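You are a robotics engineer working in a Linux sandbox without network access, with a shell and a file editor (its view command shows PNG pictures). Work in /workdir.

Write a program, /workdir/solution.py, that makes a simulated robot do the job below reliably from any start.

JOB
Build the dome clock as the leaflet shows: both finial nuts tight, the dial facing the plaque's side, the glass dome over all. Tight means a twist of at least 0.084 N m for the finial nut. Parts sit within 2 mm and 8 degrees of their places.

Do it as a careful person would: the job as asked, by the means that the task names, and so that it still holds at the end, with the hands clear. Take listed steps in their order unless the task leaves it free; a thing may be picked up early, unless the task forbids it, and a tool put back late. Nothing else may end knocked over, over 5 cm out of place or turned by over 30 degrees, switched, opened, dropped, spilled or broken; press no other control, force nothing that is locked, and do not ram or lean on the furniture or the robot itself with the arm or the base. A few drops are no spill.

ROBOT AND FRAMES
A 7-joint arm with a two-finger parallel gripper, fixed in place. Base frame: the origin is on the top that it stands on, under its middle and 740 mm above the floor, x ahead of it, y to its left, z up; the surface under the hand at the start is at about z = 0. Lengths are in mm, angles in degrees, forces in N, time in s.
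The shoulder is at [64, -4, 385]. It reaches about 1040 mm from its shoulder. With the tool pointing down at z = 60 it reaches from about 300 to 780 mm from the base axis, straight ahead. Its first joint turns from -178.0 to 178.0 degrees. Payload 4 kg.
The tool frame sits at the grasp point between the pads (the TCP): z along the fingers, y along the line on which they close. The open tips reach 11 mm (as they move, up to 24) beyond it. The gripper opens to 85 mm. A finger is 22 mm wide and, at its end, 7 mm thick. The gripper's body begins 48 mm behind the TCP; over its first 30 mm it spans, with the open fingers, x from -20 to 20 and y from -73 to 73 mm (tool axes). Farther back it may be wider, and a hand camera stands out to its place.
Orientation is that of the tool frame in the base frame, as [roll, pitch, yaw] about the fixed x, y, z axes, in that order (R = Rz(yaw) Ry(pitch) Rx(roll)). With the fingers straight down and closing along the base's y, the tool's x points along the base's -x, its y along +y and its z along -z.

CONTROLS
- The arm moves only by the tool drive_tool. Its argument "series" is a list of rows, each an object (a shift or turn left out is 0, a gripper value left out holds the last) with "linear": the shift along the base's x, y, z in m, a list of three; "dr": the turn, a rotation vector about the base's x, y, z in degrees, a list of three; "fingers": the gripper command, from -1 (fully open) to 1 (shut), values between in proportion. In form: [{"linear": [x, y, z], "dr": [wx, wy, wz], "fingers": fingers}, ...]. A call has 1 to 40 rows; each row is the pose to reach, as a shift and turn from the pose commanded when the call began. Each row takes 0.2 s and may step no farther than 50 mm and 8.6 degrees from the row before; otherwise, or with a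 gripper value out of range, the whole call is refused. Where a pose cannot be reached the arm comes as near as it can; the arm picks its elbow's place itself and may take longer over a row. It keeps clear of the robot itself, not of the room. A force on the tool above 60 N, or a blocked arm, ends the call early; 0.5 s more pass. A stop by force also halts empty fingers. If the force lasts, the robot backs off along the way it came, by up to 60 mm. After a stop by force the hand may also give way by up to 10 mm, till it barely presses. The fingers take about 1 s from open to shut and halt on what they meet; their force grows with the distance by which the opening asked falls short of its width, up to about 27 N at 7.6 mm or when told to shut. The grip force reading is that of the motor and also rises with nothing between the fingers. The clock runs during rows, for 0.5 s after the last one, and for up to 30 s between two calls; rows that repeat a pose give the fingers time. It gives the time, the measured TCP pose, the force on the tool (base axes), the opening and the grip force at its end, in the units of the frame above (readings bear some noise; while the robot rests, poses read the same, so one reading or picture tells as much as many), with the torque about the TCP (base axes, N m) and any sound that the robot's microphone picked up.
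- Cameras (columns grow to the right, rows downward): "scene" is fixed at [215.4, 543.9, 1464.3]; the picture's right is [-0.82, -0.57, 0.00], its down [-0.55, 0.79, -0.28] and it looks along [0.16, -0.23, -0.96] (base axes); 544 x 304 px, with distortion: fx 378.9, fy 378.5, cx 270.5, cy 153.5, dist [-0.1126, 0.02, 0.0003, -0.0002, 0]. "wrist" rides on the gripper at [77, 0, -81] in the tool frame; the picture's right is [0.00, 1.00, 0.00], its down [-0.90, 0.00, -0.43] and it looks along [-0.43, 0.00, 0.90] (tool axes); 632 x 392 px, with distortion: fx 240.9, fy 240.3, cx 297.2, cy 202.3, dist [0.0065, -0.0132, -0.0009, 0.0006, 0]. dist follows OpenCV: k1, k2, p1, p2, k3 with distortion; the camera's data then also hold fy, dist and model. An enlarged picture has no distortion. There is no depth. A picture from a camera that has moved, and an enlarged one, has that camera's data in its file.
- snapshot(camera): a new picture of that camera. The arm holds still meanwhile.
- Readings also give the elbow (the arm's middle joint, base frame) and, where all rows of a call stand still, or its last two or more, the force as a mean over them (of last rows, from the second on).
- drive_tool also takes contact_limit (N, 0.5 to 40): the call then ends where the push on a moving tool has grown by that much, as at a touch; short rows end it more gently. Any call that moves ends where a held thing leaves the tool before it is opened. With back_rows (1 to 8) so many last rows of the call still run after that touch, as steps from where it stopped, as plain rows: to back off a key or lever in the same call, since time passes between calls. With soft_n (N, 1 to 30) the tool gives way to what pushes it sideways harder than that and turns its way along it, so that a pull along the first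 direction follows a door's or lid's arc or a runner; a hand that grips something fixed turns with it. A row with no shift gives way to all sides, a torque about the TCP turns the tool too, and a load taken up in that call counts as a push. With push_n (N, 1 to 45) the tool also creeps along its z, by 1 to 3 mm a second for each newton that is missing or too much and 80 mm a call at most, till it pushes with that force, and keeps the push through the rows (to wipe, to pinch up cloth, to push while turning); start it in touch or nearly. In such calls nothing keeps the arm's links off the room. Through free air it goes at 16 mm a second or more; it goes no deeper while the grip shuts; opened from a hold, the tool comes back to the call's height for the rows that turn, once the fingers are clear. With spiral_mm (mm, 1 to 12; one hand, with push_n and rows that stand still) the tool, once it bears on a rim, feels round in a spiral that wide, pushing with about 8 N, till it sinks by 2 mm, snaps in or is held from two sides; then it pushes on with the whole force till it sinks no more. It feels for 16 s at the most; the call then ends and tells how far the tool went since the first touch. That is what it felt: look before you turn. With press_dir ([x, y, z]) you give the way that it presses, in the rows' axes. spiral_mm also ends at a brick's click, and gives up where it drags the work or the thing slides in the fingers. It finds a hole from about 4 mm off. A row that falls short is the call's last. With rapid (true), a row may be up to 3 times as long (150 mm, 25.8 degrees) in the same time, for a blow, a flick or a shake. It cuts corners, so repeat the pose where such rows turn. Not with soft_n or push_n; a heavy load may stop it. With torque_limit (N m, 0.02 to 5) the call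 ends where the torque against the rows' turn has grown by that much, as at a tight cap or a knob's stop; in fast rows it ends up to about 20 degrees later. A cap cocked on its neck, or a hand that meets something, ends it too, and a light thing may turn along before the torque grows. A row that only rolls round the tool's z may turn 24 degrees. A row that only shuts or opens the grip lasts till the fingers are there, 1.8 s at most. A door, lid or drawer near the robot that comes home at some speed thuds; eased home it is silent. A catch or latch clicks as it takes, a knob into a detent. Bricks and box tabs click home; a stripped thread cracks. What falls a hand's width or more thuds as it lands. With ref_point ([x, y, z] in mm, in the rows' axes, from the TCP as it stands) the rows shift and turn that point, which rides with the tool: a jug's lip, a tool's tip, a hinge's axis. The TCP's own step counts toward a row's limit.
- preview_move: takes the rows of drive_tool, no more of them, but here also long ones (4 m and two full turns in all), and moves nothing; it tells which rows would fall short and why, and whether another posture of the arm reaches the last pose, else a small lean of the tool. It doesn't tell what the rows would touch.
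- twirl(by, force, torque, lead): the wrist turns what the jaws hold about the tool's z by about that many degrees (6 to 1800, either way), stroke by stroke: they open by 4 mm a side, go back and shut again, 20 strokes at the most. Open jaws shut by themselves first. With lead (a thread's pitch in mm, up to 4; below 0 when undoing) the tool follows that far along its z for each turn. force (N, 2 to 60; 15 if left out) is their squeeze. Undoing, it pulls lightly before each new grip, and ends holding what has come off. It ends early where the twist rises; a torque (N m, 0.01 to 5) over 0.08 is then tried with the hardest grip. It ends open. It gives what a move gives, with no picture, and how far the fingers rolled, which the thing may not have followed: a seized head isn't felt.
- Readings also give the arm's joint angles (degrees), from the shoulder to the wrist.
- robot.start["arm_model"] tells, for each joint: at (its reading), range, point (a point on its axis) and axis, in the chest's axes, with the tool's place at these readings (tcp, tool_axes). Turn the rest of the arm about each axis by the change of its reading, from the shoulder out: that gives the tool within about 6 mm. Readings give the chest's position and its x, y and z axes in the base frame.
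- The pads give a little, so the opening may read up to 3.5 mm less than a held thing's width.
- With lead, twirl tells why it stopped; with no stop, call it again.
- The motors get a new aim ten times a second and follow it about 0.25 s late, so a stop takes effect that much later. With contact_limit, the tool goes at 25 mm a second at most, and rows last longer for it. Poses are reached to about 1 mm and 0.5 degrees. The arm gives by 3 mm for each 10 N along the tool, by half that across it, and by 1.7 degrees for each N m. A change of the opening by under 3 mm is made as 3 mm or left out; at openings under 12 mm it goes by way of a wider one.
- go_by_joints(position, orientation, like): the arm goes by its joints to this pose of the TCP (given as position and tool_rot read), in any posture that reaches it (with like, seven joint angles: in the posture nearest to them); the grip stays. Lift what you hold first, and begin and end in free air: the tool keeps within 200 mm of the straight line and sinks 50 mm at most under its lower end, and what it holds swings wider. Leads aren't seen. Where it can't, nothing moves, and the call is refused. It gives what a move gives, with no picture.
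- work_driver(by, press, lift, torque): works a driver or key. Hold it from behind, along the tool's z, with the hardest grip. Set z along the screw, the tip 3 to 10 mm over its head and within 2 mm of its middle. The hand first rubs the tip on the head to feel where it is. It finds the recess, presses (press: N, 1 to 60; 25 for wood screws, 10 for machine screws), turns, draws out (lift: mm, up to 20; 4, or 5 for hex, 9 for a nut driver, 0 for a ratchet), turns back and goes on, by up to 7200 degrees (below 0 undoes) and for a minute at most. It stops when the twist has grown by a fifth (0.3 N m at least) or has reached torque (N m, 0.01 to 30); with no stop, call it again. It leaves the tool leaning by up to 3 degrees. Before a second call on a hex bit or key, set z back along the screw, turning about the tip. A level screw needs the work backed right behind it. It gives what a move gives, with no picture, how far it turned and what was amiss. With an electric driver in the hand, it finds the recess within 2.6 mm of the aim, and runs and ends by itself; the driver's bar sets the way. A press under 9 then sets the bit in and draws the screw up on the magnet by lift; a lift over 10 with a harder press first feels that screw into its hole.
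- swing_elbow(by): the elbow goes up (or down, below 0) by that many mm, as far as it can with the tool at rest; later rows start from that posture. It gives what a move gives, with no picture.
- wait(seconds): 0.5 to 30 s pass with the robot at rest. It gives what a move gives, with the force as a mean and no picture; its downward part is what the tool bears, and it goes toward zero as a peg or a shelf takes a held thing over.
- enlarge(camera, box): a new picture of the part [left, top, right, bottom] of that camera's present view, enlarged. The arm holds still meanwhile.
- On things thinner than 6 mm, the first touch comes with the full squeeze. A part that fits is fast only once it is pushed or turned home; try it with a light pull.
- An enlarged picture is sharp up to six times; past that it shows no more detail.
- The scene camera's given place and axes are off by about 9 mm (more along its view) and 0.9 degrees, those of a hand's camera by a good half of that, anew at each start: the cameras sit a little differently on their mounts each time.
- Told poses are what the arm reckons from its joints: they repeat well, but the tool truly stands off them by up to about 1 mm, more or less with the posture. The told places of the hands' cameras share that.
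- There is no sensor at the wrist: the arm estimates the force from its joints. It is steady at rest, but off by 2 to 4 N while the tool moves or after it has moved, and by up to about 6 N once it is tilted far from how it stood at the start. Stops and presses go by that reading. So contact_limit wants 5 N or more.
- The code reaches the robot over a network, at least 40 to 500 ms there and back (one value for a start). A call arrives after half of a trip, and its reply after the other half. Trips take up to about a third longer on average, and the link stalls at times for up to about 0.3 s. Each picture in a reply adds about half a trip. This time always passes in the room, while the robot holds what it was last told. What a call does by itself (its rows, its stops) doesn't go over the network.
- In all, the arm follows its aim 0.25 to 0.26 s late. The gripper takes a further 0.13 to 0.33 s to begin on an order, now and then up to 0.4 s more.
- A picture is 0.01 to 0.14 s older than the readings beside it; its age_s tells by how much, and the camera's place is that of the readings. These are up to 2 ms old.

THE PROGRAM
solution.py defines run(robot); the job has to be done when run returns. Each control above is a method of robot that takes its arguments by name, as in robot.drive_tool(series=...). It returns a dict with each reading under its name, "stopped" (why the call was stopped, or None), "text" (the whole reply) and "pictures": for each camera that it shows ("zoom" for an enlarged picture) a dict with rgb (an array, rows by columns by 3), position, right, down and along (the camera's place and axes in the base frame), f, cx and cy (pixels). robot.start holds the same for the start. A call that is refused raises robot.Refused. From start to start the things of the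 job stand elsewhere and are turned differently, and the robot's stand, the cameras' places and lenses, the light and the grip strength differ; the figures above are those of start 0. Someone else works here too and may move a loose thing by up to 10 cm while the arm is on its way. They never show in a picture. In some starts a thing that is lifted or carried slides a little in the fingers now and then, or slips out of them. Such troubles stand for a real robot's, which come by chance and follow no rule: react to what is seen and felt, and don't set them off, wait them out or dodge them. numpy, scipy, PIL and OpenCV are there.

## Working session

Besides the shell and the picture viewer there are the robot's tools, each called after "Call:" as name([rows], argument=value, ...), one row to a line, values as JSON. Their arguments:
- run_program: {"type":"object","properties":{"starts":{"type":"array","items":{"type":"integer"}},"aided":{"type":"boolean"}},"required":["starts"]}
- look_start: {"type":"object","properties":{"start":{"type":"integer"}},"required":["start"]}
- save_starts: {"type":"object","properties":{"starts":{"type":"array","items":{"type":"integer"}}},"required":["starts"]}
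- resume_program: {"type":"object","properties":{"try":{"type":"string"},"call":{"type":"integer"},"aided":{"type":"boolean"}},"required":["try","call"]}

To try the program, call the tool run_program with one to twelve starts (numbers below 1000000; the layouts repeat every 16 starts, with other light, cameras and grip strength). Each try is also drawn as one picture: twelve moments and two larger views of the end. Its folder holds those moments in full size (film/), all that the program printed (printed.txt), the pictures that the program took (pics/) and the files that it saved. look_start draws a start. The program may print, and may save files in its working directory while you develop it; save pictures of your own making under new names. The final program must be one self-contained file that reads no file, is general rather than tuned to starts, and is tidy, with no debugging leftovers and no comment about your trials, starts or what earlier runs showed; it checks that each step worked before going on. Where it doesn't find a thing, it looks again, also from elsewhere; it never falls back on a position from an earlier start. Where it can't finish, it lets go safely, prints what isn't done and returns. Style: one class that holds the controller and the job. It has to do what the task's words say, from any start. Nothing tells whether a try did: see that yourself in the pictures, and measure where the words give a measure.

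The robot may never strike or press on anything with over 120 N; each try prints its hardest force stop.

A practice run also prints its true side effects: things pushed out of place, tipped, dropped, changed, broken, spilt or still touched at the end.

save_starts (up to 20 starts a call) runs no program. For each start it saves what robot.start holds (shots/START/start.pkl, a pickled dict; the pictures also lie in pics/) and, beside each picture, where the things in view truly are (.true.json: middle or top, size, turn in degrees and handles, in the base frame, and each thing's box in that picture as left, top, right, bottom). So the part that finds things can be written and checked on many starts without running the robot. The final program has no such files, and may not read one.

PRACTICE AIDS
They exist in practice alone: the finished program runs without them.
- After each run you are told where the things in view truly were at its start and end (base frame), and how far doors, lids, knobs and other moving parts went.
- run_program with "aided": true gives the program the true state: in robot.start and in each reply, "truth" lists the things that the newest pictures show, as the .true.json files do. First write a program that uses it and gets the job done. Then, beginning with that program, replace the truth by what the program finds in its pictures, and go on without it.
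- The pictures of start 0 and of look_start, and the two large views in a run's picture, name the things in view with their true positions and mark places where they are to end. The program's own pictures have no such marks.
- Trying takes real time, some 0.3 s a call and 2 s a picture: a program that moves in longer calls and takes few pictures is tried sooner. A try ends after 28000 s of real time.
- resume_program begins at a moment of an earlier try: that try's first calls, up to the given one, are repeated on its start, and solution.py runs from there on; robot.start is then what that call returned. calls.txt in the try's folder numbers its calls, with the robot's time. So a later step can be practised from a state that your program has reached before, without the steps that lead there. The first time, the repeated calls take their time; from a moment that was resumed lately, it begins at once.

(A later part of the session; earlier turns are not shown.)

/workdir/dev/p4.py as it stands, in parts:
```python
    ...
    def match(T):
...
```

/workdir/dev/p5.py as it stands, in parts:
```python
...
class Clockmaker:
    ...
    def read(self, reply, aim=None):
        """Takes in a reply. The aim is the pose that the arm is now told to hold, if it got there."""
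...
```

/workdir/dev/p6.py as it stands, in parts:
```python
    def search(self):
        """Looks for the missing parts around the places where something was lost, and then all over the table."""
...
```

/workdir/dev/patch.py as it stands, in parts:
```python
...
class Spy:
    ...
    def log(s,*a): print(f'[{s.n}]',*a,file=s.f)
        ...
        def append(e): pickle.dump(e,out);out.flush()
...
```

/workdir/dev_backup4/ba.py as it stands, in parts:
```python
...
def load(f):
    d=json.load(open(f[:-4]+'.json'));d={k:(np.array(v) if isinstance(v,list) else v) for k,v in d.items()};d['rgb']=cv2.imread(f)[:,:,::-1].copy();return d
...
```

```bash
cd /workdir && cat dev/p7.py; cat dev/patch.py; cat dev/x_drop.py; cat dev/mk.sh; cat dev/sv.py
```

```text
    # ------------------------------------------------------------------------------- building

    def sight_base(self):
        """Measures where the base stands, and tells whether it was seen there."""
        base = self.the(BASE)
        return self.refit(base, [self.close_up(carry(base.pose, 40 * Z), 75)], 2.5, (2, 2, 0.7, 0.15, 0.15, 2))

    def insist(self, seen):
        """Gives up a try, and looks for the clock anew, unless it was seen where it was expected."""
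        if not seen:
            self.find_clock()
            raise Trouble("the clock is not where it was")

    def over_seat(self, seat, height):
        """The tool's pose that puts the held part at a height over its seat."""
        kind = self.held.kind
        return shift(Z * height) @ kind.nearest(self.goal(kind, seat), self.tool @ self.grip.hold) @ inverse(self.grip.hold)

    def engage(self, seat, above, below):
        """Lines the held part up by sight just above some height over its seat, and lowers it gently to another."""
        host = self.the(self.held.kind.host)
        slack = (0.5, 0.5, 0.4, 0.1, 0.1, 10 if host.kind is CARRIER else 0.5)
        for force, nudge in [(6, 0 * X), (10, 0 * X)] + [(10, s * 0.8 * axis) for axis in (X, Y) for s in SIDES]:
            for height in (above + 4, above + 1.8):
                view = self.sight_held()
                seen = self.sight_base()
                self.insist(self.refit(host, [view], 1.0, slack, SEEN if seen else SURE) or seen)
                self.check(self.glide(self.over_seat(seat, height), 2))
            goal = shift(self.tool[:3, :3] @ nudge * [1, 1, 0]) @ self.over_seat(seat, below)
            if not self.glide(goal, 0.7, contact_limit=force) and self.tool[2, 3] < goal[2, 3] + 1.3:
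                return
            self.check(self.glide(self.over_seat(seat, above + 7), 3))
        raise Trouble(f"the {self.held.kind.name} does not go on")

    def insert(self, seat):
        """Puts the held part on its seat. A nut stays in the fingers, on the end of its rod."""
        kind = self.held.kind
        way = self.placing(kind, self.grip, seat, self.obstacles())
        if way.cost == np.inf:
            raise Trouble(f"the {kind.name} cannot be put in place as it is held")
        above = shift(Z * (kind.entry + 9 - way.drop)) @ way.tool
        sunk = -lowest(BASE.shape, OVER) - lowest(kind.shape, above @ self.grip.hold)
        if sunk > 0 and self.reach(shift(Z * (sunk + 15)) @ above):
            self.insist(self.sight_base())
        self.travel(above)
        engaged = max(kind.entry - 4, way.drop)
        self.engage(seat, kind.entry, engaged)
        if kind is DOME:
            self.check(self.lower(self.over_seat(seat, DOME_ENTRY + 9), 4))
            self.engage(seat, DOME_ENTRY, DOME_ENTRY - 4)
        if kind is not NUT:
            drop = min(way.drop, 2) if kind is CREST else way.drop
            if engaged > drop + 0.9:
                self.lower(self.over_seat(seat, drop), 3 if kind.entry > 20 else 1)
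            self.let_go(way.gap)

    def sits(self, thing, seat, play=0.0):
        """Whether a part is known to be on a seat, or within some play straight above it."""
        goal = thing.kind.nearest(self.goal(thing.kind, seat), thing.pose)
        off = carry(thing.pose, thing.kind.shape.middle) - carry(goal, thing.kind.shape.middle)
        return np.linalg.norm(off - Z * np.clip(off[2], 0, play)) < 1.8 and np.linalg.norm(twist(goal, thing.pose)) < 6

    def inspect(self, thing, seat, views, enough):
        """Looks for a part at its seat, in some views and then from several sides. Tells whether it was seen."""
        kind = thing.kind
        goal = kind.nearest(self.goal(kind, seat), thing.pose)
        thing.pose = goal
        if views and self.refit(thing, views, 1.5, (0.5, 0.5, 3, 2, 2, 5), SURE) and self.sits(thing, seat):
            return True
        middle, size = carry(goal, kind.shape.middle), kind.shape.radius + 10
        thing.pose = shift(Z * min(kind.entry, 14)) @ goal
        views = views + self.look(middle, size, 3, 55, 140 + size, but=[thing], seen=views)
        for least, height in product((SURE + 0.1, enough), (0, 4, 8)):
            thing.pose = shift(Z * height) @ goal
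            if self.refit(thing, views, 3, (3, 3, 8, 10, 10, 10), least):
                return True
        return False

    def confirm(self, thing, seat):
        """Makes sure that a part is on its seat, and notes where it is."""
        kind = thing.kind
        self.sight_base()
        goal = kind.nearest(self.goal(kind, seat), thing.pose)
        if not self.inspect(thing, seat, [self.close_up(carry(goal, kind.shape.middle), kind.shape.radius + 10)], SEEN):
            self.lose(thing)
        elif self.sits(thing, seat):
            thing.seat = inverse(self.goal(kind, np.eye(4))) @ kind.nearest(self.goal(kind, seat), thing.pose)
            return
        raise Trouble(f"the {kind.name} is not on its seat")

    def stranded(self, kind, seat):
        """The part that a mishap has left on a seat, or on the end of the rod above it, if there is one."""
        goal = self.goal(kind, seat)
        near = [np.linalg.norm((place - goal[:3, 3])[:2]) < 40 for place in self.lost]
        if kind in self.missing() and (any(near) or not self.lost):
            self.things.append(Thing(kind, goal))
            try:
                self.withdraw()
                self.open_to(85)
                seen = self.inspect(self.things[-1], seat, [], SURE)
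            finally:
                thing = self.things.pop()
            self.things += [thing] * seen
        return next((thing for thing in self.things if thing.kind is kind and thing.seat is None
                     and self.sits(thing, seat, kind.entry if kind is NUT else 0)), None)

    def tighten(self, nut, seat):
        """Screws a nut down, stroke by stroke, until it has twice withstood the tightening torque."""
        if not self.held:
            self.grasp(nut, self.choose_grip(nut, lambda grip: 0 if coaxial(grip) else np.inf, lambda *_: 0))
        goal, hold = self.goal(NUT, seat), pointing(bearing(self.tool[:3, 0])) @ shift(-self.grip.hold[:3, 3] * [0, 1, 1])
        self.held = self.grip = None
        withstood = 0
        for torque in TORQUES:
            reply = self.robot.twirl(by=STROKE, force=20, torque=torque, lead=PITCH)
            stopped = self.read(reply) or ""
            if self.gap <= EMPTY or "nothing" in stopped:
                self.lose(nut)
                raise Trouble("the finial nut is not on its rod")
            withstood += "torque asked" in stopped
            nut.pose = shift(Z * max(nut.pose[2, 3] - goal[2, 3] - PITCH * reply["fingers rolled"] / 360, 0)) @ goal
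            self.check(self.glide(shift(nut.pose[:3, 3]) @ hold))
            if withstood == 2:
                return self.let_go(self.gap)
        raise Trouble("the finial nut does not get tight")

    def square_carrier(self):
        """Turns the carrier back to its place, since it turns freely as the balls go on."""
        base, carrier = self.the(BASE), self.the(CARRIER)
        for _ in range(4):
            views = self.look(carry(base.pose, 35 * Z), 70, 2, 20, 230, but=self.clock())
            self.insist(self.refit(base, views, 2.5, (2, 2, 0.7, 0.15, 0.15, 2))
                        and self.refit(carrier, views, 2.5, (0.5, 0.5, 0.5, 0.5, 0.5, 15)))
            if abs(wrap(bearing((inverse(base.pose) @ carrier.pose)[:3, 0]), 90)) < 1.5:
                return
            way = self.choose_grip(carrier, lambda grip: abs(grip.pitch), lambda *_: 0)
            self.grasp(carrier, way)
            axis, before = shift(carrier.pose[:3, 3]), carrier.pose
            error = wrap(bearing((inverse(base.pose) @ carrier.pose)[:3, 0]), 90)
            self.glide(axis @ turn(Z, -error) @ inverse(axis) @ self.aim)
            after, carrier.pose = carrier.pose, before
            self.note(carrier, after)
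            self.let_go(way.gap)

    def assemble(self, kind, seat):
        """Takes a step of the leaflet and checks it. After a mishap the part may be on its seat, or its rod, already."""
        thing = self.stranded(kind, seat)
        if self.lost:
            self.search()
        if not thing:
            if kind in (PLINTH, PLATFORM) and not any(thing.kind is kind for thing in self.clock()):
                self.square_carrier()
            thing = self.fetch(kind, seat)
            self.insert(seat)
        if kind is NUT:
            self.tighten(thing, seat)
        self.confirm(thing, seat)

    def recover(self):
        """Gets the hand clear and empty after a mishap."""
        self.floor = 0.0
        self.withdraw()
        if self.held:
            self.set_down()

    def retire(self):
        """Leaves the hand empty and well clear of everything."""
        self.recover()
        self.glide(shift(Z * 60) @ self.aim)

    def attempt(self, step, *arguments):
        """Tries a step several times, and tells whether it has worked."""
        for failures in range(12):
            try:
                if failures:
                    self.recover()
                step(*arguments)
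                return True
            except (Trouble, self.robot.Refused) as trouble:
                print(f"A mishap: {trouble}.")
        return False

    def build(self):
        """Takes the steps of the leaflet in turn, and tells which of them are left undone."""
        steps = list(STEPS)
        if self.attempt(self.take_stock):
            while steps and self.attempt(self.assemble, *steps[0]):
                steps.pop(0)
        self.attempt(self.retire)
        print("Not fitted: " + ", ".join(kind.name for kind, _ in steps) + "." if steps else "The clock is built.")

import pickle,time,sys,traceback
np.set_printoptions(suppress=True,precision=2,linewidth=170)
ALL=[BASE,CUP,CARRIER,BALL,PLINTH,COLUMN,PLATFORM,NUT,MOVEMENT,CREST,DOME,LEFT_BOARD,RIGHT_BOARD,LEAFLET,STAND];KN={k.name:k for k in ALL}
class Spy:
    def __init__(s,robot): s.r=robot;s.n=0;s.start=robot.start;s.Refused=robot.Refused;s.truth={};s.f=open('log.txt','w',buffering=1);s.last=None;s.known={}
    def log(s,*a): print(f'[{s.n}]',*a,file=s.f)
    def __getattr__(s,name):
        def call(**k):
            s.n+=1
            try: r=getattr(s.r,name)(**k)
            except s.Refused as e: s.log(name,'REFUSED',e);raise
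            if 'truth' in r:
                s.truth=r['truth']
                for t in s.truth:
                    old=s.known.setdefault(t['name'],[]);p=np.array(t['centre'],float)
                    if not any(np.linalg.norm(p-o)<10 for o in old) and not(s.c.held and np.linalg.norm(p-s.c.held.pose[:3,3])<330 and s.c.held.kind.name.split()[-1] in t['name']):
                        if s.n>60: s.log('  NEWPOS',t['name'],p,'tilt',t['tilt'],'nearest old',min([int(np.linalg.norm(p-o)) for o in old],default=-1),'tool',s.c.tool[:3,3].round())
                        old.append(p)
            if 'position' in r:
                s.last=r;extra={a:b for a,b in k.items() if a not in('series','position','orientation','like')}
                s.log(' .',name[:5],len(k.get('series',[])),extra or '',r['position'],r['tool_rot'],'F',r['contact_force'],'g',r['finger_gap'],'q',[round(x) for x in r['joint angles']],'t',r['clock'],*(['STOP',r['stopped']] if r['stopped'] else []),*[f'{a}={r[a]}' for a in r if 'sound' in a or 'heard' in a])
                if name not in('drive_tool','go_by_joints') or r['stopped']: s.log('   TEXT',r['text'][:700].replace('\n',' | '))
            return r
        return call
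def state(c):
    return dict(things=[(t.kind.name,t.pose.copy(),t.seat,t.staged) for t in c.things],held=c.things.index(c.held) if c.held in c.things else None,grip=c.grip and dict(vars(c.grip)),
        tool=c.tool,gap=c.gap,**{a:getattr(c,a,None) for a in('correction','mat','wood','table','mount','wall','aim','floor','lost','joints')})
def instrument(c,spy):
    G=globals();out=open('fits.pkl','wb')
    class LOG:
        def append(e): pickle.dump(e,out);out.flush()
    pic=c.picture
    def picture(*a,**k):
        v=pic(*a,**k);v.name=spy.n;v.tool=c.tool;v.gap=c.gap
        if c.held: spy.log('  off aim',(c.tool-c.aim)[:3,3],twist(c.aim,c.tool))
        return v
    c.picture=picture
    PNG=set()
    def pv(v):
        png=None if v.name in PNG else cv2.imencode('.png',v.rgb)[1];PNG.add(v.name)
        return dict(png=png,name=v.name,pose=v.pose,told=v.told,f=v.f,centre=v.centre,tool=v.tool,gap=v.gap)
    f0=G['fit'];f1=G['recognise'];f2=G['find_hole']
    def fit(shape,T,views,*a,**k):
        r=f0(shape,T,views,*a,**k);who=sys._getframe(1).f_code.co_name
        if who=='settle' and sys._getframe(2).f_code.co_name=='refit':
            fr=sys._getframe(2);who='refit' if T is fr.f_locals['thing'].pose else 'rival'
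            if who=='rival' and r[1]>.3: spy.log('    rival',r[0][:3,3]-fr.f_locals['thing'].pose[:3,3],f'share {r[1]:.2f} len {r[2]:.0f}')
        if who in('refit','settle'):
            kind=[x for x in ALL if x.shape is shape][0];d=r[0][:3,3]-T[:3,3];w=twist(T,r[0])
            if who=='settle': d=d@c.tool[:3,:3];w=w@c.tool[:3,:3]
            if who=='settle' and sys._getframe(2).f_code.co_name!='sight_held': return r
            spy.log('  fit',who,kind.name,[v.name for v in views],'d',d,'w',w,f'share {r[1]:.2f} len {r[2]:.0f}')
            s=state(c);LOG.append(dict(n=spy.n,who=who,kind=kind.name,prior=T,pose=r[0],share=r[1],views=[pv(v) for v in views],state=s,truth=spy.truth))
        return r
    def recognise(kinds,spots,views,others,wood):
        r=f1(kinds,spots,views,others,wood)
        spy.log('  recognise',[v.name for v in views],r and f'{r.kind.name} {carry(r.pose,r.kind.shape.middle)} tilt {angle(r.pose[:3,2],Z):.0f} share {r.share:.2f}')
        s=state(c);LOG.append(dict(n=spy.n,who='recognise',kinds=[k.name for k in kinds],spots=spots,kind=r and r.kind.name,pose=r and r.pose,views=[pv(v) for v in views],state=s,truth=spy.truth))
        return r
    def find_hole(ball,views,others):
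        r=f2(ball,views,others);tr=[t['tilt'] for t in spy.truth if 'ball' in t['name'] and np.linalg.norm(t['centre']-ball[:3,3])<14]
        spy.log('  hole',f'tilt {angle(r[0],-Z):.0f} az {bearing(r[0]):.0f} score {r[1]:.1f} truth',tr)
        s=state(c);LOG.append(dict(n=spy.n,who='hole',kind=BALL.name,pose=ball,views=[pv(v) for v in views],state=s,truth=spy.truth))
        return r
    G.update(fit=fit,recognise=recognise,find_hole=find_hole)
    def wrapm(name,show):
        m=getattr(c,name)
        def w(*a,**k):
            if name in('assemble','insert','tighten','set_down','search','examine_ball'): pickle.dump(dict(state(c),lenses=c.lenses),open(f'state_{spy.n}.pkl','wb'))
            spy.log('==',name,show(*a),f'cpu {time.process_time():.0f}')
            try: return m(*a,**k)
            except Trouble as e: spy.log('!! TROUBLE in',name,e);raise
        setattr(c,name,w)
    def way(w): T=w.tool;return f"c{w.cost:.0f} pitch{w.grip.pitch} hold{w.grip.hold[:3,3]} gap{w.gap} lean{np.degrees(np.arcsin(T[2,0])):.0f}/{np.degrees(np.arcsin(T[2,1])):.0f}"
    wrapm('assemble',lambda k,s:k.name);wrapm('pick',lambda t,w:f'{t.kind.name} {t.pose[:3,3]} tilt {angle(t.pose[:3,2],Z):.0f} '+way(w));wrapm('insert',lambda s:c.held.kind.name)
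    for n in('set_down','tighten','recover','survey','take_stock','square_carrier','search','examine_ball','find_clock','make_room'): wrapm(n,lambda *a:'')
    m1=c.detour;m2=c.follow;m3=c.sight_fingers;m4=c.stranded
    def detour(*a): r=m1(*a);spy.log('  DETOUR',r and len(r),len(a[0]),len(a[1]));return r
    def follow(*a):
        r=m2(*a)
        if not r: spy.log('  SETBACK')
        return r
    def sight_fingers(v): a=c.correction;m3(v);spy.log('  FINGERS',(c.mount@c.correction-c.mount@a)[:3,3])
    def stranded(k,s):
        r=m4(k,s)
        if r: spy.log('  STRANDED',k.name)
        return r
    c.detour,c.follow,c.sight_fingers,c.stranded=detour,follow,sight_fingers,stranded
    m0=c.confirm
    def confirm(t,seat):
        try: m0(t,seat)
        finally: g=t.kind.nearest(c.goal(t.kind,seat),t.pose);spy.log('  SEATED',t.kind.name,t.seat is not None,carry(t.pose,t.kind.shape.middle)-carry(g,t.kind.shape.middle),twist(g,t.pose))
    c.confirm=confirm
    return LOG
def run(robot):
    spy=Spy(robot)
    if RESUME:
        s=pickle.load(open(RESUME,'rb'));spy.start=dict(robot.start,pictures=s['lenses']);spy.n=int(RESUME.split('_')[-1][:-4])
    c=spy.c=Clockmaker(spy)
    if RESUME:
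        for a in('correction','mat','wood','table','mount','wall','aim'): setattr(c,a,s[a])
        c.wood=tuple(c.wood);c.things=[];c.lost=s.get('lost') or []
        for n,T,seat,st in s['things']: t=Thing(KN[n],T);t.seat=seat;t.staged=st;c.things.append(t)
        if s['held'] is not None: c.held=c.things[s['held']];c.grip=Record(**s['grip'])
    LOG=instrument(c,spy)
    try: main(c)
    except SystemExit: pass
    except Exception: traceback.print_exc(file=sys.stdout)
    for t in spy.truth: spy.log('END',t['name'],t['centre'],t['yaw'],t['tilt'])
    import resource;print('MB',resource.getrusage(0).ru_maxrss//1024,'calls',spy.n,'cpu',round(time.process_time()))
def main(c):
    if not RESUME: return c.build()
    steps=STEPS[len(c.clock())-1:]
    if c.held or c.lost: c.attempt(c.recover)
    while steps and c.attempt(c.assemble,*steps[0]): steps.pop(0)
    c.attempt(c.retire);print('left',len(steps))
def main(c):
    spy=c.robot;rng=np.random.default_rng(int(abs(c.tool[0,3]*977+c.lens['f']*1000)))
    if not c.attempt(c.take_stock): return
    c.goal=lambda kind,seat: c.the(BASE).pose@seat
    SEAT=dict(STEPS)
    def tell(kind,tag):
        nm={'platform':'clock platform','crest':'dial crest','movement':'dome clock movement'}.get(kind.name,kind.name)
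        spy.log('DROPTEST',tag,kind.name,[(t['centre'],t['tilt']) for t in spy.truth if t['name']==nm])
    def drop(kind):
        thing=c.fetch(kind,SEAT[kind]);tell(kind,'fetched')
        base=c.the(BASE).pose[:3,3];p=thing.pose[:3,3];top=SEAT[kind][2,3]+kind.entry+20
        for _ in range(30):
            s=rng.uniform(.1,.8);q=p+(base-p)*s+np.r_[rng.normal(0,25,2),0];q[2]=25+s*(top-25)*rng.uniform(.6,1.1)
            goal=shift(q-p)@c.aim;way=unit((base-q)*[1,1,0])*30
            if np.linalg.norm((q-base)[:2])>125 and c.clear(goal,60,c.obstacles(),grip=c.grip) and c.clear(shift(way)@goal,60,c.obstacles(),grip=c.grip) and c.reach(goal): break
        spy.log('DROPTEST drop',kind.name,thing.pose[:3,3]);g=float(np.clip(1-(c.gap+14)/42.5,-1,1));c.held=c.grip=None
        rows=[{'linear':(way*k/3000).tolist(),'fingers':g} for k in(1,2,3)]
        c.read(spy.drive_tool(series=rows),shift(way)@c.aim);c.lose(thing);DONE.append(1)
    def get(kind):
        if c.lost: c.search()
        tell(kind,'searched '+str([(t.pose[:3,3].round(),round(angle(t.pose[:3,2],Z))) for t in c.things if t.kind is kind]))
    def tries(step,*a):
        for f in range(3):
            try:
                if f: c.recover();get(*a)
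                step(*a);return True
            except (Trouble,spy.Refused) as e: spy.log('DROPTEST mishap',e)
        return False
    def last(kind):
        c.fetch(kind,SEAT[kind]);tell(kind,'fetched')
        if kind is CREST:
            T=c.the(RIGHT_BOARD).pose@HOLDERS[3][2]
        c.set_down()
    DONE=[];missing0=c.missing
    col=[t for t in c.things if t.kind is COLUMN][1];col.kind=Kind('x',COLUMN.shape);gone=[COLUMN]
    def missing():
        k=missing0()
        for x in gone:
            if x in k: k.remove(x)
        return k
    c.missing=missing
    for kind,n in((COLUMN,2),(PLATFORM,2),(MOVEMENT,2),(CREST,1),(CARRIER,1),(DOME,1)):
        ok=True
        for i in range(n):
            ok=ok and tries(drop,kind) and tries(get,kind)
        ok=ok and tries(last,kind)
        spy.log('DROPTEST RESULT',kind.name,ok);print(kind.name,ok)
        if not ok:
            tries(lambda k:c.recover(),kind)
        if kind in c.missing(): gone.append(kind);c.lost=[]
#!/bin/bash
# usage: mk.sh [state.pkl] [extra.py]
cd /workdir; { cat dev/p1.py dev/p2.py dev/p3.py dev/p4.py dev/p4b.py dev/p5.py dev/p6.py dev/p7.py dev/patch.py; echo "RESUME='$1'"; [ -n "$2" ] && cat $2; } > solution.py; python3 -m py_compile solution.py
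OMP_NUM_THREADS=1 python3 dev/smoke.py
exec(open('/workdir/dev/dv.py').read())
for f in ('p4','p4b'): exec(open(f'/workdir/dev/{f}.py').read())
exec(open('/workdir/dev/p5.py').read()+open('/workdir/dev/p6.py').read())
import pickle,time
def unpk(v,E=np.eye(4),name=''):
    return Record(rgb=cv2.imdecode(v['png'],1),told=v['told'],pose=v['told']@E if v['tool'] is not None else v['told'],f=v['f'],centre=v['centre'],cache={},weight=1.,name=name,
      blockers=[(hand(85,False),v['tool'],.8)] if v['tool'] is not None else [])
def SV(s,cal=True):
    f=sorted(glob.glob(f'/workdir/runs/01[234]_start{s}/survey.pkl'))[-1]
    d=pickle.load(open(f,'rb'));E=np.eye(4);d=Record(**d)
    if cal: E,d.table=pickle.load(open(f'/workdir/dev/cal{s}.pkl','rb'))
    d.E=E;d.wide=[unpk(v,E,f'w{i}') for i,v in enumerate(d.wide)];d.views=[unpk(v,E,f'{s}:{i}') for i,v in enumerate(d.views)]
    return d
DEBUG=0
NAMES={'base':'dome clock base','platform':'clock platform','movement':'dome clock movement','crest':'dial crest'}
def offline(s):
    class R: pass
    r=R();r.start=pickle.load(open(f'/workdir/shots/{s%16}/start.pkl','rb'))
    c=Clockmaker(r);d=SV(s);c.mat,c.wood=find_mat(d.wide);c.correction=d.E;c.table=d.table
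    return c,d
def compare(c,truth,quiet=True):
    out=[]
    for t in c.things:
        tr=[x for x in truth if x['name']==NAMES.get(t.kind.name,t.kind.name)]
        if not tr: continue
        w=carry(t.pose,t.kind.shape.corners);m=carry(t.pose,t.kind.shape.middle)
        x=min(tr,key=lambda x:np.linalg.norm(m-x['centre']));e=m-x['centre'];tilt=angle(t.pose[:3,2],Z)
        dy=wrap(bearing(t.pose[:3,0])-x['yaw'],t.kind.period) if t.kind.period and tilt<40 else 0
        bad=np.linalg.norm(e)>2.6 or (t.kind is not BALL and abs(tilt-x['tilt'])>6) or abs(dy)>4
        if bad or not quiet: out.append(f"{t.kind.name} {m[:2].round()} e{e.round(1)} tilt {tilt:.0f}/{x['tilt']} dy {dy:.0f}")
    return out
ALL=[BASE,CUP,CARRIER,BALL,PLINTH,COLUMN,PLATFORM,NUT,MOVEMENT,CREST,DOME,LEFT_BOARD,RIGHT_BOARD,LEAFLET,STAND];KN={k.name:k for k in ALL}
def stock(s):
    f=sorted(glob.glob(f'/workdir/runs/*_start{s}/stock.pkl'))[-1];d=Record(**pickle.load(open(f,'rb')))
    for e in d.log+getattr(d,'balls',[]): e['views']=[unpk(v,d.E) for v in e['views']]
    return d
exec(open('/workdir/dev/p5.py').read()+open('/workdir/dev/p6.py').read()+open('/workdir/dev/p7.py').read())
def restore(path,joints=None):
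    """A Clockmaker from a state pickle (or a state dict in fits.pkl)."""
    s=pickle.load(open(path,'rb')) if isinstance(path,str) else path
    c=Clockmaker(Record(start=pickle.load(open('/workdir/shots/0/start.pkl','rb'))))
    for a in('correction','mat','wood','table','mount','wall','aim','tool','gap'): setattr(c,a,s[a])
    c.things=[];c.wood=tuple(c.wood)
    for n,T,seat,st in s['things']: t=Thing(KN[n],T);t.seat=seat;t.staged=st;c.things.append(t)
    if s['held'] is not None: c.held=c.things[s['held']];c.grip=Record(**s['grip'])
    q=s.get('joints')
    if q is None: q=posture(c.aim,c.joints)[0]
    if q is not None: c.joints=q
    return c
def fits(run):
    f=open(glob.glob(f'/workdir/runs/{run}*/fits.pkl')[0],'rb');L=[];P={}
    while True:
        try: e=pickle.load(f)
        except Exception: break
        if isinstance(e,list): return e
        for v in e['views']: v['png']=P.setdefault(v['name'],v['png'])
        L.append(e)
    return L
def mkviews(e):
    return [Record(rgb=cv2.imdecode(v['png'],1),told=v['told'],pose=v['pose'],f=v['f'],centre=v['centre'],cache={},name=str(v['name']),blockers=[(hand(round(v['gap']),False),v['tool'],.8)]) for v in e['views']]
```

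```bash
cd /workdir && ls runs | sed 's/_start.*//' | sort | uniq -c | tr '\n' ' '; echo; cat dev/lg; cat dev/t47.py | head -40; for r in runs/02[3-7]_start*; do echo "$r: $(grep -c . $r/log.txt) $(grep -E 'mishap|built|Not fitted' $r/printed.txt | sed 's/A mishap: //' | tr '\n' '|' | cut -c1-330)"; done
```

```text
      1 002       1 003       1 004       1 005       1 006       1 007       1 008       3 009       1 010       1 011       2 012       7 013       8 014       2 015       6 016       1 017       1 018       1 019       1 020       1 021       4 022       1 023       4 024      12 025       8 026       8 027       6 028 
#!/bin/bash
# lg run from to [regex] [width]
awk -F'[][]' -v a=$2 -v b=$3 '$2>=a && $2<=b' /workdir/runs/$1*/log.txt | grep -v 'off aim\|TEXT' | grep -E "${4:-.}" | sed -e 's/, / /g; s/\.[0-9]\([] ]\)/\1/g; s/  */ /g; s/{.contact_limit.: /L/; s/; the commanded.*//; s/ t [0-9.]*//; s/pendulum //; s/stopped in row/row/; s/the force on the tool changed by as much as was asked/touch/' | cut -c1-${5:-150}
import re,glob,numpy as np,os
np.set_printoptions(suppress=True,precision=1,linewidth=170)
for d in sorted(glob.glob('/workdir/runs/02[678]_start*')):
    L=open(d+'/log.txt').read().split('\n');ev=[];picks=0;first=True;touched=False
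    for i,l in enumerate(L):
        if '== pick' in l: picks+=1;first=True;touched=False
        if 'STOP' in l and 'force' in l: touched=True
        m=re.search(r'\[(\d+)\]\s+fit settle (.*?) \[\d+\] d \[(.*?)\] w \[(.*?)\] share ([\d.]+)',l)
        if m and not (i and 'fit settle' in L[i-1] and L[i-1].startswith(f'[{m[1]}]')):
            dd=np.array(m[3].split(),float);w=np.array(m[4].split(),float)
            if not touched and (abs(dd[2])>1.0 or abs(dd[0])>1.6 or abs(w[1])>3.5 or float(m[5])<.3): ev.append(f"{m[1]}{'*'*first} {m[2].split()[-1]} {dd} {w[1]:.0f} {m[5]}")
            first=False
        if 'TROUBLE' in l and 'slipped' in l and 'TROUBLE' not in L[i-1]: ev.append('OUT '+l.split(']')[0][1:]+' '+l.split(' slipped')[0].split()[-1])
    print(os.path.basename(d),picks,' | '.join(ev).replace('  ',' '))
runs/023_start49: 1049 
runs/024_start65: 1286 
runs/024_start66: 20 
runs/024_start69: 480 
runs/024_start73: 927 
runs/025_start81: 32 
runs/025_start82: 30 
runs/025_start83: 33 
runs/025_start84: 30 
runs/025_start85: 35 
runs/025_start86: 33 
runs/025_start89: 34 
runs/025_start90: 30 
runs/025_start91: 32 
runs/025_start92: 30 
runs/025_start93: 30 
runs/025_start94: 30 
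runs/026_start100: 1953 the pendulum ball slipped out of the fingers.|the pendulum ball is no longer where it was.|there is no clear way for the arm.|the arm refused a move: it found no way there; nothing moved.|the finial nut slipped out of the fingers.|the crest slipped out of the fingers.|the glass dome slipped out of the fingers.|the fingers missed
runs/026_start101: 1514 the column plinth is no longer where it was.|the finial nut slipped out of the fingers.|The clock is built.|
runs/026_start105: 1640 the movement does not go on.|The clock is built.|
runs/026_start107: 1682 the guard cup is no longer where it was.|the finial nut is no longer where it was.|the finial nut is no longer where it was.|the finial nut is no longer where it was.|the finial nut is no longer where it was.|the finial nut is no longer where it was.|the finial nut is no longer where it was.|the finial nut is no longer where it 
runs/026_start108: 491 there is no clear way for the arm.|there is no clear way for the arm.|there is no clear way for the arm.|there is no clear way for the arm.|there is no clear way for the arm.|there is no clear way for the arm.|there is no clear way for the arm.|there is no clear way for the arm.|Not fitted: pendulum ball, pendulum ball, pendulum
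runs/026_start110: 1682 the pendulum carrier slipped out of the fingers.|the pendulum ball slipped out of the fingers.|a move was stopped: it fell short.|a move was stopped: it fell short.|the pendulum ball slipped out of the fingers.|the pendulum ball slipped out of the fingers.|there is no clear way for the arm.|there is no clear way for the arm.|the
runs/026_start97: 1751 there is no clear way for the arm.|there is no clear way for the arm.|there is no clear way for the arm.|the column plinth slipped out of the fingers.|the finial nut slipped out of the fingers.|the finial nut does not get tight.|the finial nut is not on its rod.|a move was stopped: it fell short.|there is no clear way for the ar
runs/026_start98: 1633 the arm refused a move: it found no way there; nothing moved.|the finial nut is not on its rod.|a move was stopped: it fell short.|a move was stopped: the force on the tool passed its limit at 60 N (the readings are from after the stop); the commanded pose is now the measured one.|a move was stopped: the force on the tool passed
runs/027_start112: 1808 the pendulum ball slipped out of the fingers.|The clock is built.|
runs/027_start115: 2046 the pendulum ball slipped out of the fingers.|the column plinth slipped out of the fingers.|the column plinth does not go on.|the movement does not go on.|The clock is built.|
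runs/027_start118: 4059 the pendulum ball slipped out of the fingers.|the fluted column slipped out of the fingers.|no fluted column was found.|no fluted column was found.|no fluted column was found.|no fluted column was found.|no fluted column was found.|no fluted column was found.|no fluted column was found.|no fluted column was found.|no fluted colu
runs/027_start119: 1456 the finial nut slipped out of the fingers.|The clock is built.|
runs/027_start120: 1639 the pendulum ball cannot be put in place as it is held.|the pendulum ball cannot be put in place as it is held.|the pendulum ball cannot be put in place as it is held.|The clock is built.|
runs/027_start122: 1429 The clock is built.|
runs/027_start125: 1457 The clock is built.|
runs/027_start127: 1576 the guard cup slipped out of the fingers.|the pendulum ball cannot be put in place as it is held.|the finial nut slipped out of the fingers.|The clock is built.|
```

```bash
cd /workdir && cat > dev/t50.py <<'E'
import re,glob,numpy as np,os,pickle
np.set_printoptions(suppress=True,precision=0,linewidth=170)
for d in sorted(glob.glob('/workdir/runs/02[0-7]_start*')):
    if not os.path.exists(d+'/log.txt'): continue
    L=open(d+'/log.txt').read().split('\n');base=None;pos=[];phase='';n0=0
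    for l in L:
        if 'END dome clock base' in l: base=np.array(eval(re.search(r'base (\[.*?\])',l)[1]))
    if base is None:
        fs=sorted(glob.glob(d+'/state_*.pkl'))
        if not fs: continue
        s=pickle.load(open(fs[0],'rb'));b=[t for t in s['things'] if t[0]=='base']
        if not b: continue
        base=b[0][1][:3,3]
    for i,l in enumerate(L):
        m=re.match(r'\[(\d+)\]\s+\. (\w+) (\d+) (\{.*?\})? ?(\[.*?\])',l)
        if m: pos.append((m[2],np.array(eval(m[5]))))
        m=re.match(r'\[(\d+)\] == (\w+)',l)
        if m: phase=m[2];n0=int(m[1])
        if 'TROUBLE' in l and 'slipped' in l and 'TROUBLE' not in L[i-1]:
            n=int(l.split(']')[0][1:]);k=l.split(' slipped')[0].split()[-1]
            print(os.path.basename(d),n,k,phase,n-n0,pos[-1][0],'from r',int(np.linalg.norm((pos[-2][1]-base)[:2])),'z',int(pos[-2][1][2]),'to r',int(np.linalg.norm((pos[-1][1]-base)[:2])),'z',int(pos[-1][1][2]))
E
python3 dev/t50.py
```

```text
024_start73 273 ball set_down 1 go_by from r 102 z 49 to r 225 z 43
024_start73 362 ball insert 1 drive from r 248 z 48 to r 247 z 150
026_start100 349 ball insert 2 go_by from r 535 z 76 to r 363 z 96
026_start100 1259 nut set_down 4 go_by from r 278 z 45 to r 298 z 69
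026_start100 1411 crest insert 1 drive from r 224 z 72 to r 224 z 160
026_start100 1452 dome set_down 1 go_by from r 388 z 208 to r 394 z 210
026_start100 1626 crest set_down 4 drive from r 487 z 33 to r 487 z 28
026_start101 1093 nut set_down 4 go_by from r 143 z 120 to r 192 z 119
026_start110 314 carrier insert 1 drive from r 131 z 79 to r 131 z 151
026_start110 561 ball insert 1 go_by from r 356 z 48 to r 241 z 80
026_start110 841 ball set_down 7 drive from r 334 z 75 to r 334 z 38
026_start110 919 ball set_down 2 go_by from r 316 z 51 to r 258 z 42
026_start97 1069 plinth pick 13 drive from r 146 z 26 to r 146 z 49
026_start97 1307 nut insert 1 drive from r 213 z 48 to r 213 z 151
026_start98 1286 nut set_down 1 go_by from r 124 z 117 to r 140 z 87
027_start112 714 ball insert 1 go_by from r 387 z 49 to r 192 z 100
027_start115 883 ball set_down 2 go_by from r 196 z 47 to r 201 z 50
027_start115 1199 plinth insert 1 go_by from r 344 z 48 to r 45 z 156
027_start118 731 ball pick 14 drive from r 355 z 29 to r 354 z 48
027_start118 973 column insert 1 go_by from r 176 z 90 to r 28 z 175
027_start119 1030 nut set_down 3 go_by from r 170 z 49 to r 149 z 68
027_start127 222 cup pick 13 drive from r 207 z 28 to r 207 z 50
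027_start127 1100 nut pick 13 drive from r 305 z 31 to r 305 z 50
```

```bash
cd /workdir && rm -rf dev_backup5 && cp -r dev dev_backup5 && cat dev/ed.py && cat dev/dv.py | head -60; for s in 130 132 135 137 141 142; do echo == $s; grep -E 'DROPTEST (search|mishap|RESULT)' runs/028_start$s/log.txt | cut -c1-170 | grep -v 'fluted\|carrier'; done
```

```text
def sub(f,a,b,n=1):
    f=f if '/' in f else f'/workdir/dev/{f}.py'
    s=open(f).read();assert s.count(a)>=1,(f,a);open(f,'w').write(s.replace(a,b) if n==0 else s.replace(a,b,n))
import sys,glob,json,os
for f in ('p1','p2','p3'):
    if os.path.exists(f'/workdir/dev/{f}.py'): exec(open(f'/workdir/dev/{f}.py').read())
from scipy.optimize import least_squares
np.set_printoptions(suppress=True,precision=2,linewidth=170)
MOUNT=np.eye(4);MOUNT[:3,3]=[77.25,0,-81.2];MOUNT[:3,:3]=np.column_stack([Y,unit([-.9028,0,-.43]),unit([-.43,0,.9028])])
def load(f,E=np.eye(4)):
    d=json.load(open(f[:-4]+'.json'));T=np.eye(4);T[:3,:3]=Rotation.from_matrix(np.column_stack([d['right'],d['down'],d['along']])).as_matrix();T[:3,3]=d['position']
    return Record(rgb=cv2.imread(f)[:,:,::-1].copy(),told=T,pose=T@E,f=d['f'],centre=np.array([d['cx'],d['cy']]),cache={},blockers=[],weight=1.,d=d,name=os.path.basename(f)[:-4])
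def E6(x): return shift(x[:3])@turn(x[3:6])
def draw(view,items,scale=1,gamma=1.3,crop=None,count=500,blockers=()):
    im=(255*(view.rgb[:,:,::-1]/255.)**(1/gamma)).astype('u1');im=cv2.resize(im,None,fx=scale,fy=scale,interpolation=cv2.INTER_CUBIC);allp=[]
    for shape,T in items:
        p,_,_=outline(shape,T,view,blockers,count)
        px=(project(view,carry(T,p))[0]+.5)*scale-.5;allp+=list(px)
        for u in px: cv2.circle(im,(int(u[0]*16),int(u[1]*16)),10,(255,0,200),-1,cv2.LINE_AA,4)
    if crop and allp:
        c=(np.min(allp,0)+np.max(allp,0))/2;im=cv2.getRectSubPix(im,crop,tuple(map(float,c)))
    cv2.putText(im,getattr(view,'name',''),(3,12),0,.4,(255,255,0),1)
    return im
def sheet(ims,n,out='/workdir/pics/t.png'):
    h=max(i.shape[0] for i in ims);w=max(i.shape[1] for i in ims)
    ims=[cv2.copyMakeBorder(i,0,h-i.shape[0],0,w-i.shape[1],0) for i in ims]
    while len(ims)%n: ims.append(ims[0]*0)
    cv2.imwrite(out,np.vstack([np.hstack(ims[i:i+n]) for i in range(0,len(ims),n)]))
def ba(files,verbose=False):
    V=[load(f) for f in files];sift=cv2.SIFT_create(1200,contrastThreshold=0.01,enable_precise_upscale=True);K=[]
    for v in V:
        k,d=sift.detectAndCompute(cv2.cvtColor(v.rgb,cv2.COLOR_RGB2GRAY),None);K.append((np.array([p.pt for p in k]),d))
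    M=[]
    def setp(x):
        for i,v in enumerate(V):
            v.pose=v.told@E6(x)
            if len(x)>6: e=x[6+6*i:12+6*i];v.pose=shift(e[:3])@placed(turn(e[3:])@v.pose,v.pose[:3,3])
    def epi(i,j,a,b):
        ra,rb=rays(V[i],a),rays(V[j],b);t=V[j].pose[:3,3]-V[i].pose[:3,3]
        n=np.cross(t,ra);n/=np.linalg.norm(n,axis=1,keepdims=True);return np.sum(n*rb,1)/np.linalg.norm(rb,axis=1)*V[j].f
    def gnd(i,a,z=0):
        r=rays(V[i],a);o=V[i].pose[:3,3];return o+r*((z-o[2])/r[:,2:])
    for i in range(len(V)):
        for j in range(i):
            m=cv2.BFMatcher().knnMatch(K[i][1],K[j][1],k=2);m=[a for a,b in m if a.distance<.75*b.distance]
            if len(m)<12: continue
            a=K[i][0][[q.queryIdx for q in m]];b=K[j][0][[q.trainIdx for q in m]]
            ok=np.linalg.norm(gnd(i,a)-gnd(j,b),axis=1)<30
            if ok.sum()<12: continue
            H,inl=cv2.findHomography(a[ok],b[ok],cv2.RANSAC,.7);inl=inl.ravel()>0
            if inl.sum()>=12: M.append((i,j,a[ok][inl][:60],b[ok][inl][:60]))
    def res(x):
        setp(x);r=[(project(V[j],gnd(i,a))[0]-b).ravel()/.4 for i,j,a,b in M]
        return np.concatenate(r+[(x[6:].reshape(-1,6)/[.2,.2,.2,.03,.03,.03]).ravel()*3])
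    r=least_squares(res,np.zeros(6),loss='cauchy',f_scale=3);x1=r.x
    r=least_squares(res,np.r_[r.x,np.zeros(6*len(V))],loss='cauchy',f_scale=2,max_nfev=15)
    if verbose: print(len(M),x1,'\n',r.x[:6],np.median(abs(r.fun))*.4);print(r.x[6:].reshape(-1,6).std(0))
    return r.x[:6]
== 130
[386] DROPTEST searched [(array([281., 273.,  12.]), 3)] platform [([281.0, 272.0, 17.0], 3)]
[468] DROPTEST searched [(array([463., -40.,   0.]), 0)] platform [([464.0, -41.0, 6.0], 0)]
[500] DROPTEST RESULT platform True
[515] DROPTEST mishap a move was stopped: stopped in row 7: the held thing left the tool; the commanded pose is now the measured one
[516] DROPTEST mishap the movement slipped out of the fingers
[541] DROPTEST searched [(array([424., 318.,   1.]), 0)] movement [([426.0, 318.0, 27.0], 0)]
[587] DROPTEST searched [(array([407., 295.,   1.]), 0)] movement [([410.0, 295.0, 27.0], 0)]
[633] DROPTEST searched [(array([404., 292.,   0.]), 0)] movement [([407.0, 291.0, 27.0], 0)]
[670] DROPTEST RESULT movement True
[714] DROPTEST searched [(array([313., 291.,   6.]), 0)] crest [([313.0, 287.0, 12.0], 144)]
[755] DROPTEST RESULT crest True
[920] DROPTEST searched [] glass dome [([340.0, 140.0, 103.0], 6)]
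[974] DROPTEST mishap no glass dome was found
[974] DROPTEST searched [] glass dome [([340.0, 140.0, 103.0], 6)]
[1028] DROPTEST mishap no glass dome was found
[1028] DROPTEST searched [] glass dome [([340.0, 140.0, 103.0], 6)]
[1082] DROPTEST mishap no glass dome was found
[1082] DROPTEST RESULT glass dome False
== 132
[369] DROPTEST searched [(array([389.,  22.,   9.]), 0)] platform [([389.0, 22.0, 15.0], 0)]
[386] DROPTEST mishap the platform slipped out of the fingers
[411] DROPTEST searched [(array([390.,  21.,   9.]), 0)] platform [([389.0, 22.0, 15.0], 0)]
[461] DROPTEST searched [(array([395.,  53.,   9.]), 0)] platform [([394.0, 53.0, 15.0], 0)]
[499] DROPTEST RESULT platform True
[540] DROPTEST searched [(array([468., 173.,  24.]), 90)] movement [([479.0, 149.0, 24.0], 90)]
[549] DROPTEST mishap the pendulum ball is no longer where it was
[574] DROPTEST searched [(array([468., 173.,  24.]), 90)] movement [([479.0, 149.0, 24.0], 90)]
[574] DROPTEST mishap the hand cannot get at the movement
[574] DROPTEST searched [(array([468., 173.,  24.]), 90)] movement [([479.0, 149.0, 24.0], 90)]
[574] DROPTEST mishap the hand cannot get at the movement
[574] DROPTEST RESULT movement False
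[617] DROPTEST searched [(array([378., -85.,  12.]), 90)] crest [([373.0, -80.0, 11.0], 90)]
[685] DROPTEST mishap there is no clear way for the arm
[704] DROPTEST searched [(array([615., 193.,  22.]), 129)] crest [([614.0, 187.0, 19.0], 127)]
[737] DROPTEST mishap the hand cannot get at the crest
[737] DROPTEST searched [(array([615., 193.,  22.]), 129)] crest [([614.0, 187.0, 19.0], 127)]
[737] DROPTEST mishap the hand cannot get at the crest
[737] DROPTEST RESULT crest False
[946] DROPTEST searched [(array([381., -74.,   0.]), 0)] glass dome [([380.0, -74.0, 98.0], 0)]
[957] DROPTEST mishap the glass dome is no longer where it was
[1026] DROPTEST searched [(array([381., -74.,   0.]), 0)] glass dome [([380.0, -74.0, 98.0], 0)]
[1048] DROPTEST RESULT glass dome True
== 135
[536] DROPTEST searched [(array([346.,  92.,  13.]), 12)] platform [([347.0, 93.0, 18.0], 12)]
[552] DROPTEST mishap the platform is not seen in the fingers
[574] DROPTEST searched [(array([ 209., -345.,    0.]), 1)] platform [([209.0, -346.0, 6.0], 0)]
[620] DROPTEST searched [(array([401.,  18.,   9.]), 0)] platform [([401.0, 18.0, 15.0], 0)]
[637] DROPTEST mishap the platform slipped out of the fingers
[665] DROPTEST searched [(array([ 379., -125.,    1.]), 2)] platform [([380.0, -125.0, 6.0], 0)]
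[699] DROPTEST RESULT platform True
[746] DROPTEST searched [(array([247., 242.,   0.]), 1)] movement [([248.0, 241.0, 27.0], 0)]
[787] DROPTEST searched [(array([326., 225.,   0.]), 1)] movement [([327.0, 224.0, 27.0], 0)]
[820] DROPTEST RESULT movement True
[867] DROPTEST searched [(array([362.,  52.,  13.]), 8)] crest [([361.0, 55.0, 21.0], 145)]
[876] DROPTEST mishap the crest is no longer where it was
[992] DROPTEST searched [] crest [([361.0, 55.0, 21.0], 145)]
[1288] DROPTEST mishap no crest was found
[1288] DROPTEST searched [] crest [([172.0, 337.0, 12.0], 144)]
[1363] DROPTEST mishap no crest was found
[1363] DROPTEST RESULT crest False
[1626] DROPTEST searched [] glass dome [([257.0, -46.0, 95.0], 8)]
[1680] DROPTEST mishap no glass dome was found
[1680] DROPTEST searched [] glass dome [([257.0, -46.0, 95.0], 8)]
[1735] DROPTEST mishap no glass dome was found
[1735] DROPTEST searched [] glass dome [([257.0, -46.0, 95.0], 8)]
[1789] DROPTEST mishap no glass dome was found
[1789] DROPTEST RESULT glass dome False
== 137
[367] DROPTEST searched [(array([341.,  91.,  17.]), 34)] platform [([344.0, 89.0, 21.0], 34)]
[367] DROPTEST mishap the hand cannot get at the platform
[367] DROPTEST searched [(array([341.,  91.,  17.]), 34)] platform [([344.0, 89.0, 21.0], 34)]
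[367] DROPTEST mishap the hand cannot get at the platform
[367] DROPTEST searched [(array([341.,  91.,  17.]), 34)] platform [([344.0, 89.0, 21.0], 34)]
[367] DROPTEST mishap the hand cannot get at the platform
[367] DROPTEST RESULT platform False
[488] DROPTEST searched [(array([421., 403.,  16.]), 87)] movement [([394.0, 409.0, 15.0], 87)]
[562] DROPTEST searched [(array([393., 288.,  24.]), 90)] movement [([398.0, 261.0, 24.0], 90)]
[571] DROPTEST mishap the finial nut is no longer where it was
[600] DROPTEST searched [(array([393., 288.,  24.]), 90)] movement [([398.0, 261.0, 24.0], 90)]
[637] DROPTEST mishap the hand cannot get at the movement
[637] DROPTEST searched [(array([393., 288.,  24.]), 90)] movement [([398.0, 261.0, 24.0], 90)]
[637] DROPTEST mishap the hand cannot get at the movement
[637] DROPTEST RESULT movement False
[686] DROPTEST searched [(array([422., 132.,  22.]), 145)] crest [([419.0, 133.0, 15.0], 161)]
[686] DROPTEST mishap the hand cannot get at the crest
[686] DROPTEST searched [(array([422., 132.,  22.]), 145)] crest [([419.0, 133.0, 15.0], 161)]
[686] DROPTEST mishap the hand cannot get at the crest
[686] DROPTEST searched [(array([422., 132.,  22.]), 145)] crest [([419.0, 133.0, 15.0], 161)]
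[686] DROPTEST mishap the hand cannot get at the crest
[686] DROPTEST RESULT crest False
[852] DROPTEST searched [(array([378.,  12.,   0.]), 0)] glass dome [([377.0, 13.0, 98.0], 0)]
[869] DROPTEST mishap the glass dome slipped out of the fingers
[937] DROPTEST searched [(array([373.,  10.,   0.]), 0)] glass dome [([373.0, 12.0, 98.0], 0)]
[961] DROPTEST RESULT glass dome True
== 141
[276] DROPTEST mishap there is no clear way for the arm
[419] DROPTEST searched [(array([585., 170.,   9.]), 10)] platform [([584.0, 170.0, 13.0], 10)]
[502] DROPTEST searched [(array([232., 340.,   6.]), 9)] platform [([231.0, 341.0, 10.0], 8)]
[558] DROPTEST mishap the platform slipped out of the fingers
[585] DROPTEST searched [(array([430., 282.,  11.]), 150)] platform [([429.0, 285.0, 5.0], 148)]
[585] DROPTEST mishap the hand cannot get at the platform
[585] DROPTEST searched [(array([430., 282.,  11.]), 150)] platform [([429.0, 285.0, 5.0], 148)]
[585] DROPTEST mishap the hand cannot get at the platform
[585] DROPTEST RESULT platform False
[629] DROPTEST searched [(array([556., 122.,  17.]), 87)] movement [([529.0, 125.0, 15.0], 87)]
[703] DROPTEST searched [(array([543.,  92.,   1.]), 1)] movement [([542.0, 91.0, 27.0], 0)]
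[737] DROPTEST RESULT movement True
[780] DROPTEST searched [(array([564., 277.,   3.]), 90)] crest [([564.0, 271.0, 2.0], 90)]
[813] DROPTEST mishap the hand cannot get at the crest
[813] DROPTEST searched [(array([564., 277.,   3.]), 90)] crest [([564.0, 271.0, 2.0], 90)]
[813] DROPTEST mishap the hand cannot get at the crest
[813] DROPTEST searched [(array([564., 277.,   3.]), 90)] crest [([564.0, 271.0, 2.0], 90)]
[813] DROPTEST mishap the hand cannot get at the crest
[813] DROPTEST RESULT crest False
[1035] DROPTEST searched [] glass dome [([641.0, 210.0, 103.0], 6)]
[1090] DROPTEST mishap no glass dome was found
[1090] DROPTEST searched [] glass dome [([641.0, 210.0, 103.0], 6)]
[1145] DROPTEST mishap no glass dome was found
[1145] DROPTEST searched [] glass dome [([641.0, 210.0, 103.0], 6)]
[1200] DROPTEST mishap no glass dome was found
[1200] DROPTEST RESULT glass dome False
== 142
[362] DROPTEST searched [(array([387.,  63.,   9.]), 0)] platform [([387.0, 63.0, 15.0], 0)]
[362] DROPTEST mishap the hand cannot get at the platform
[362] DROPTEST searched [(array([387.,  63.,   9.]), 0)] platform [([387.0, 63.0, 15.0], 0)]
[362] DROPTEST mishap the hand cannot get at the platform
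[362] DROPTEST searched [(array([387.,  63.,   9.]), 0)] platform [([387.0, 63.0, 15.0], 0)]
[362] DROPTEST mishap the hand cannot get at the platform
[362] DROPTEST RESULT platform False
[406] DROPTEST searched [(array([ 447., -113.,    9.]), 0)] movement [([446.0, -112.0, 36.0], 0)]
[451] DROPTEST searched [(array([490., -34.,   9.]), 0)] movement [([489.0, -32.0, 36.0], 0)]
[484] DROPTEST RESULT movement True
[528] DROPTEST searched [(array([495.,  29.,   9.]), 103)] crest [([494.0, 35.0, 7.0], 104)]
[528] DROPTEST mishap the hand cannot get at the crest
[528] DROPTEST searched [(array([495.,  29.,   9.]), 103)] crest [([494.0, 35.0, 7.0], 104)]
[528] DROPTEST mishap the hand cannot get at the crest
[528] DROPTEST searched [(array([495.,  29.,   9.]), 103)] crest [([494.0, 35.0, 7.0], 104)]
[528] DROPTEST mishap the hand cannot get at the crest
[528] DROPTEST RESULT crest False
[695] DROPTEST searched [] glass dome [([349.0, -77.0, 96.0], 8)]
[750] DROPTEST mishap no glass dome was found
[750] DROPTEST searched [] glass dome [([349.0, -77.0, 96.0], 8)]
[805] DROPTEST mishap no glass dome was found
[805] DROPTEST searched [] glass dome [([349.0, -77.0, 96.0], 8)]
[860] DROPTEST mishap no glass dome was found
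[860] DROPTEST RESULT glass dome False
```

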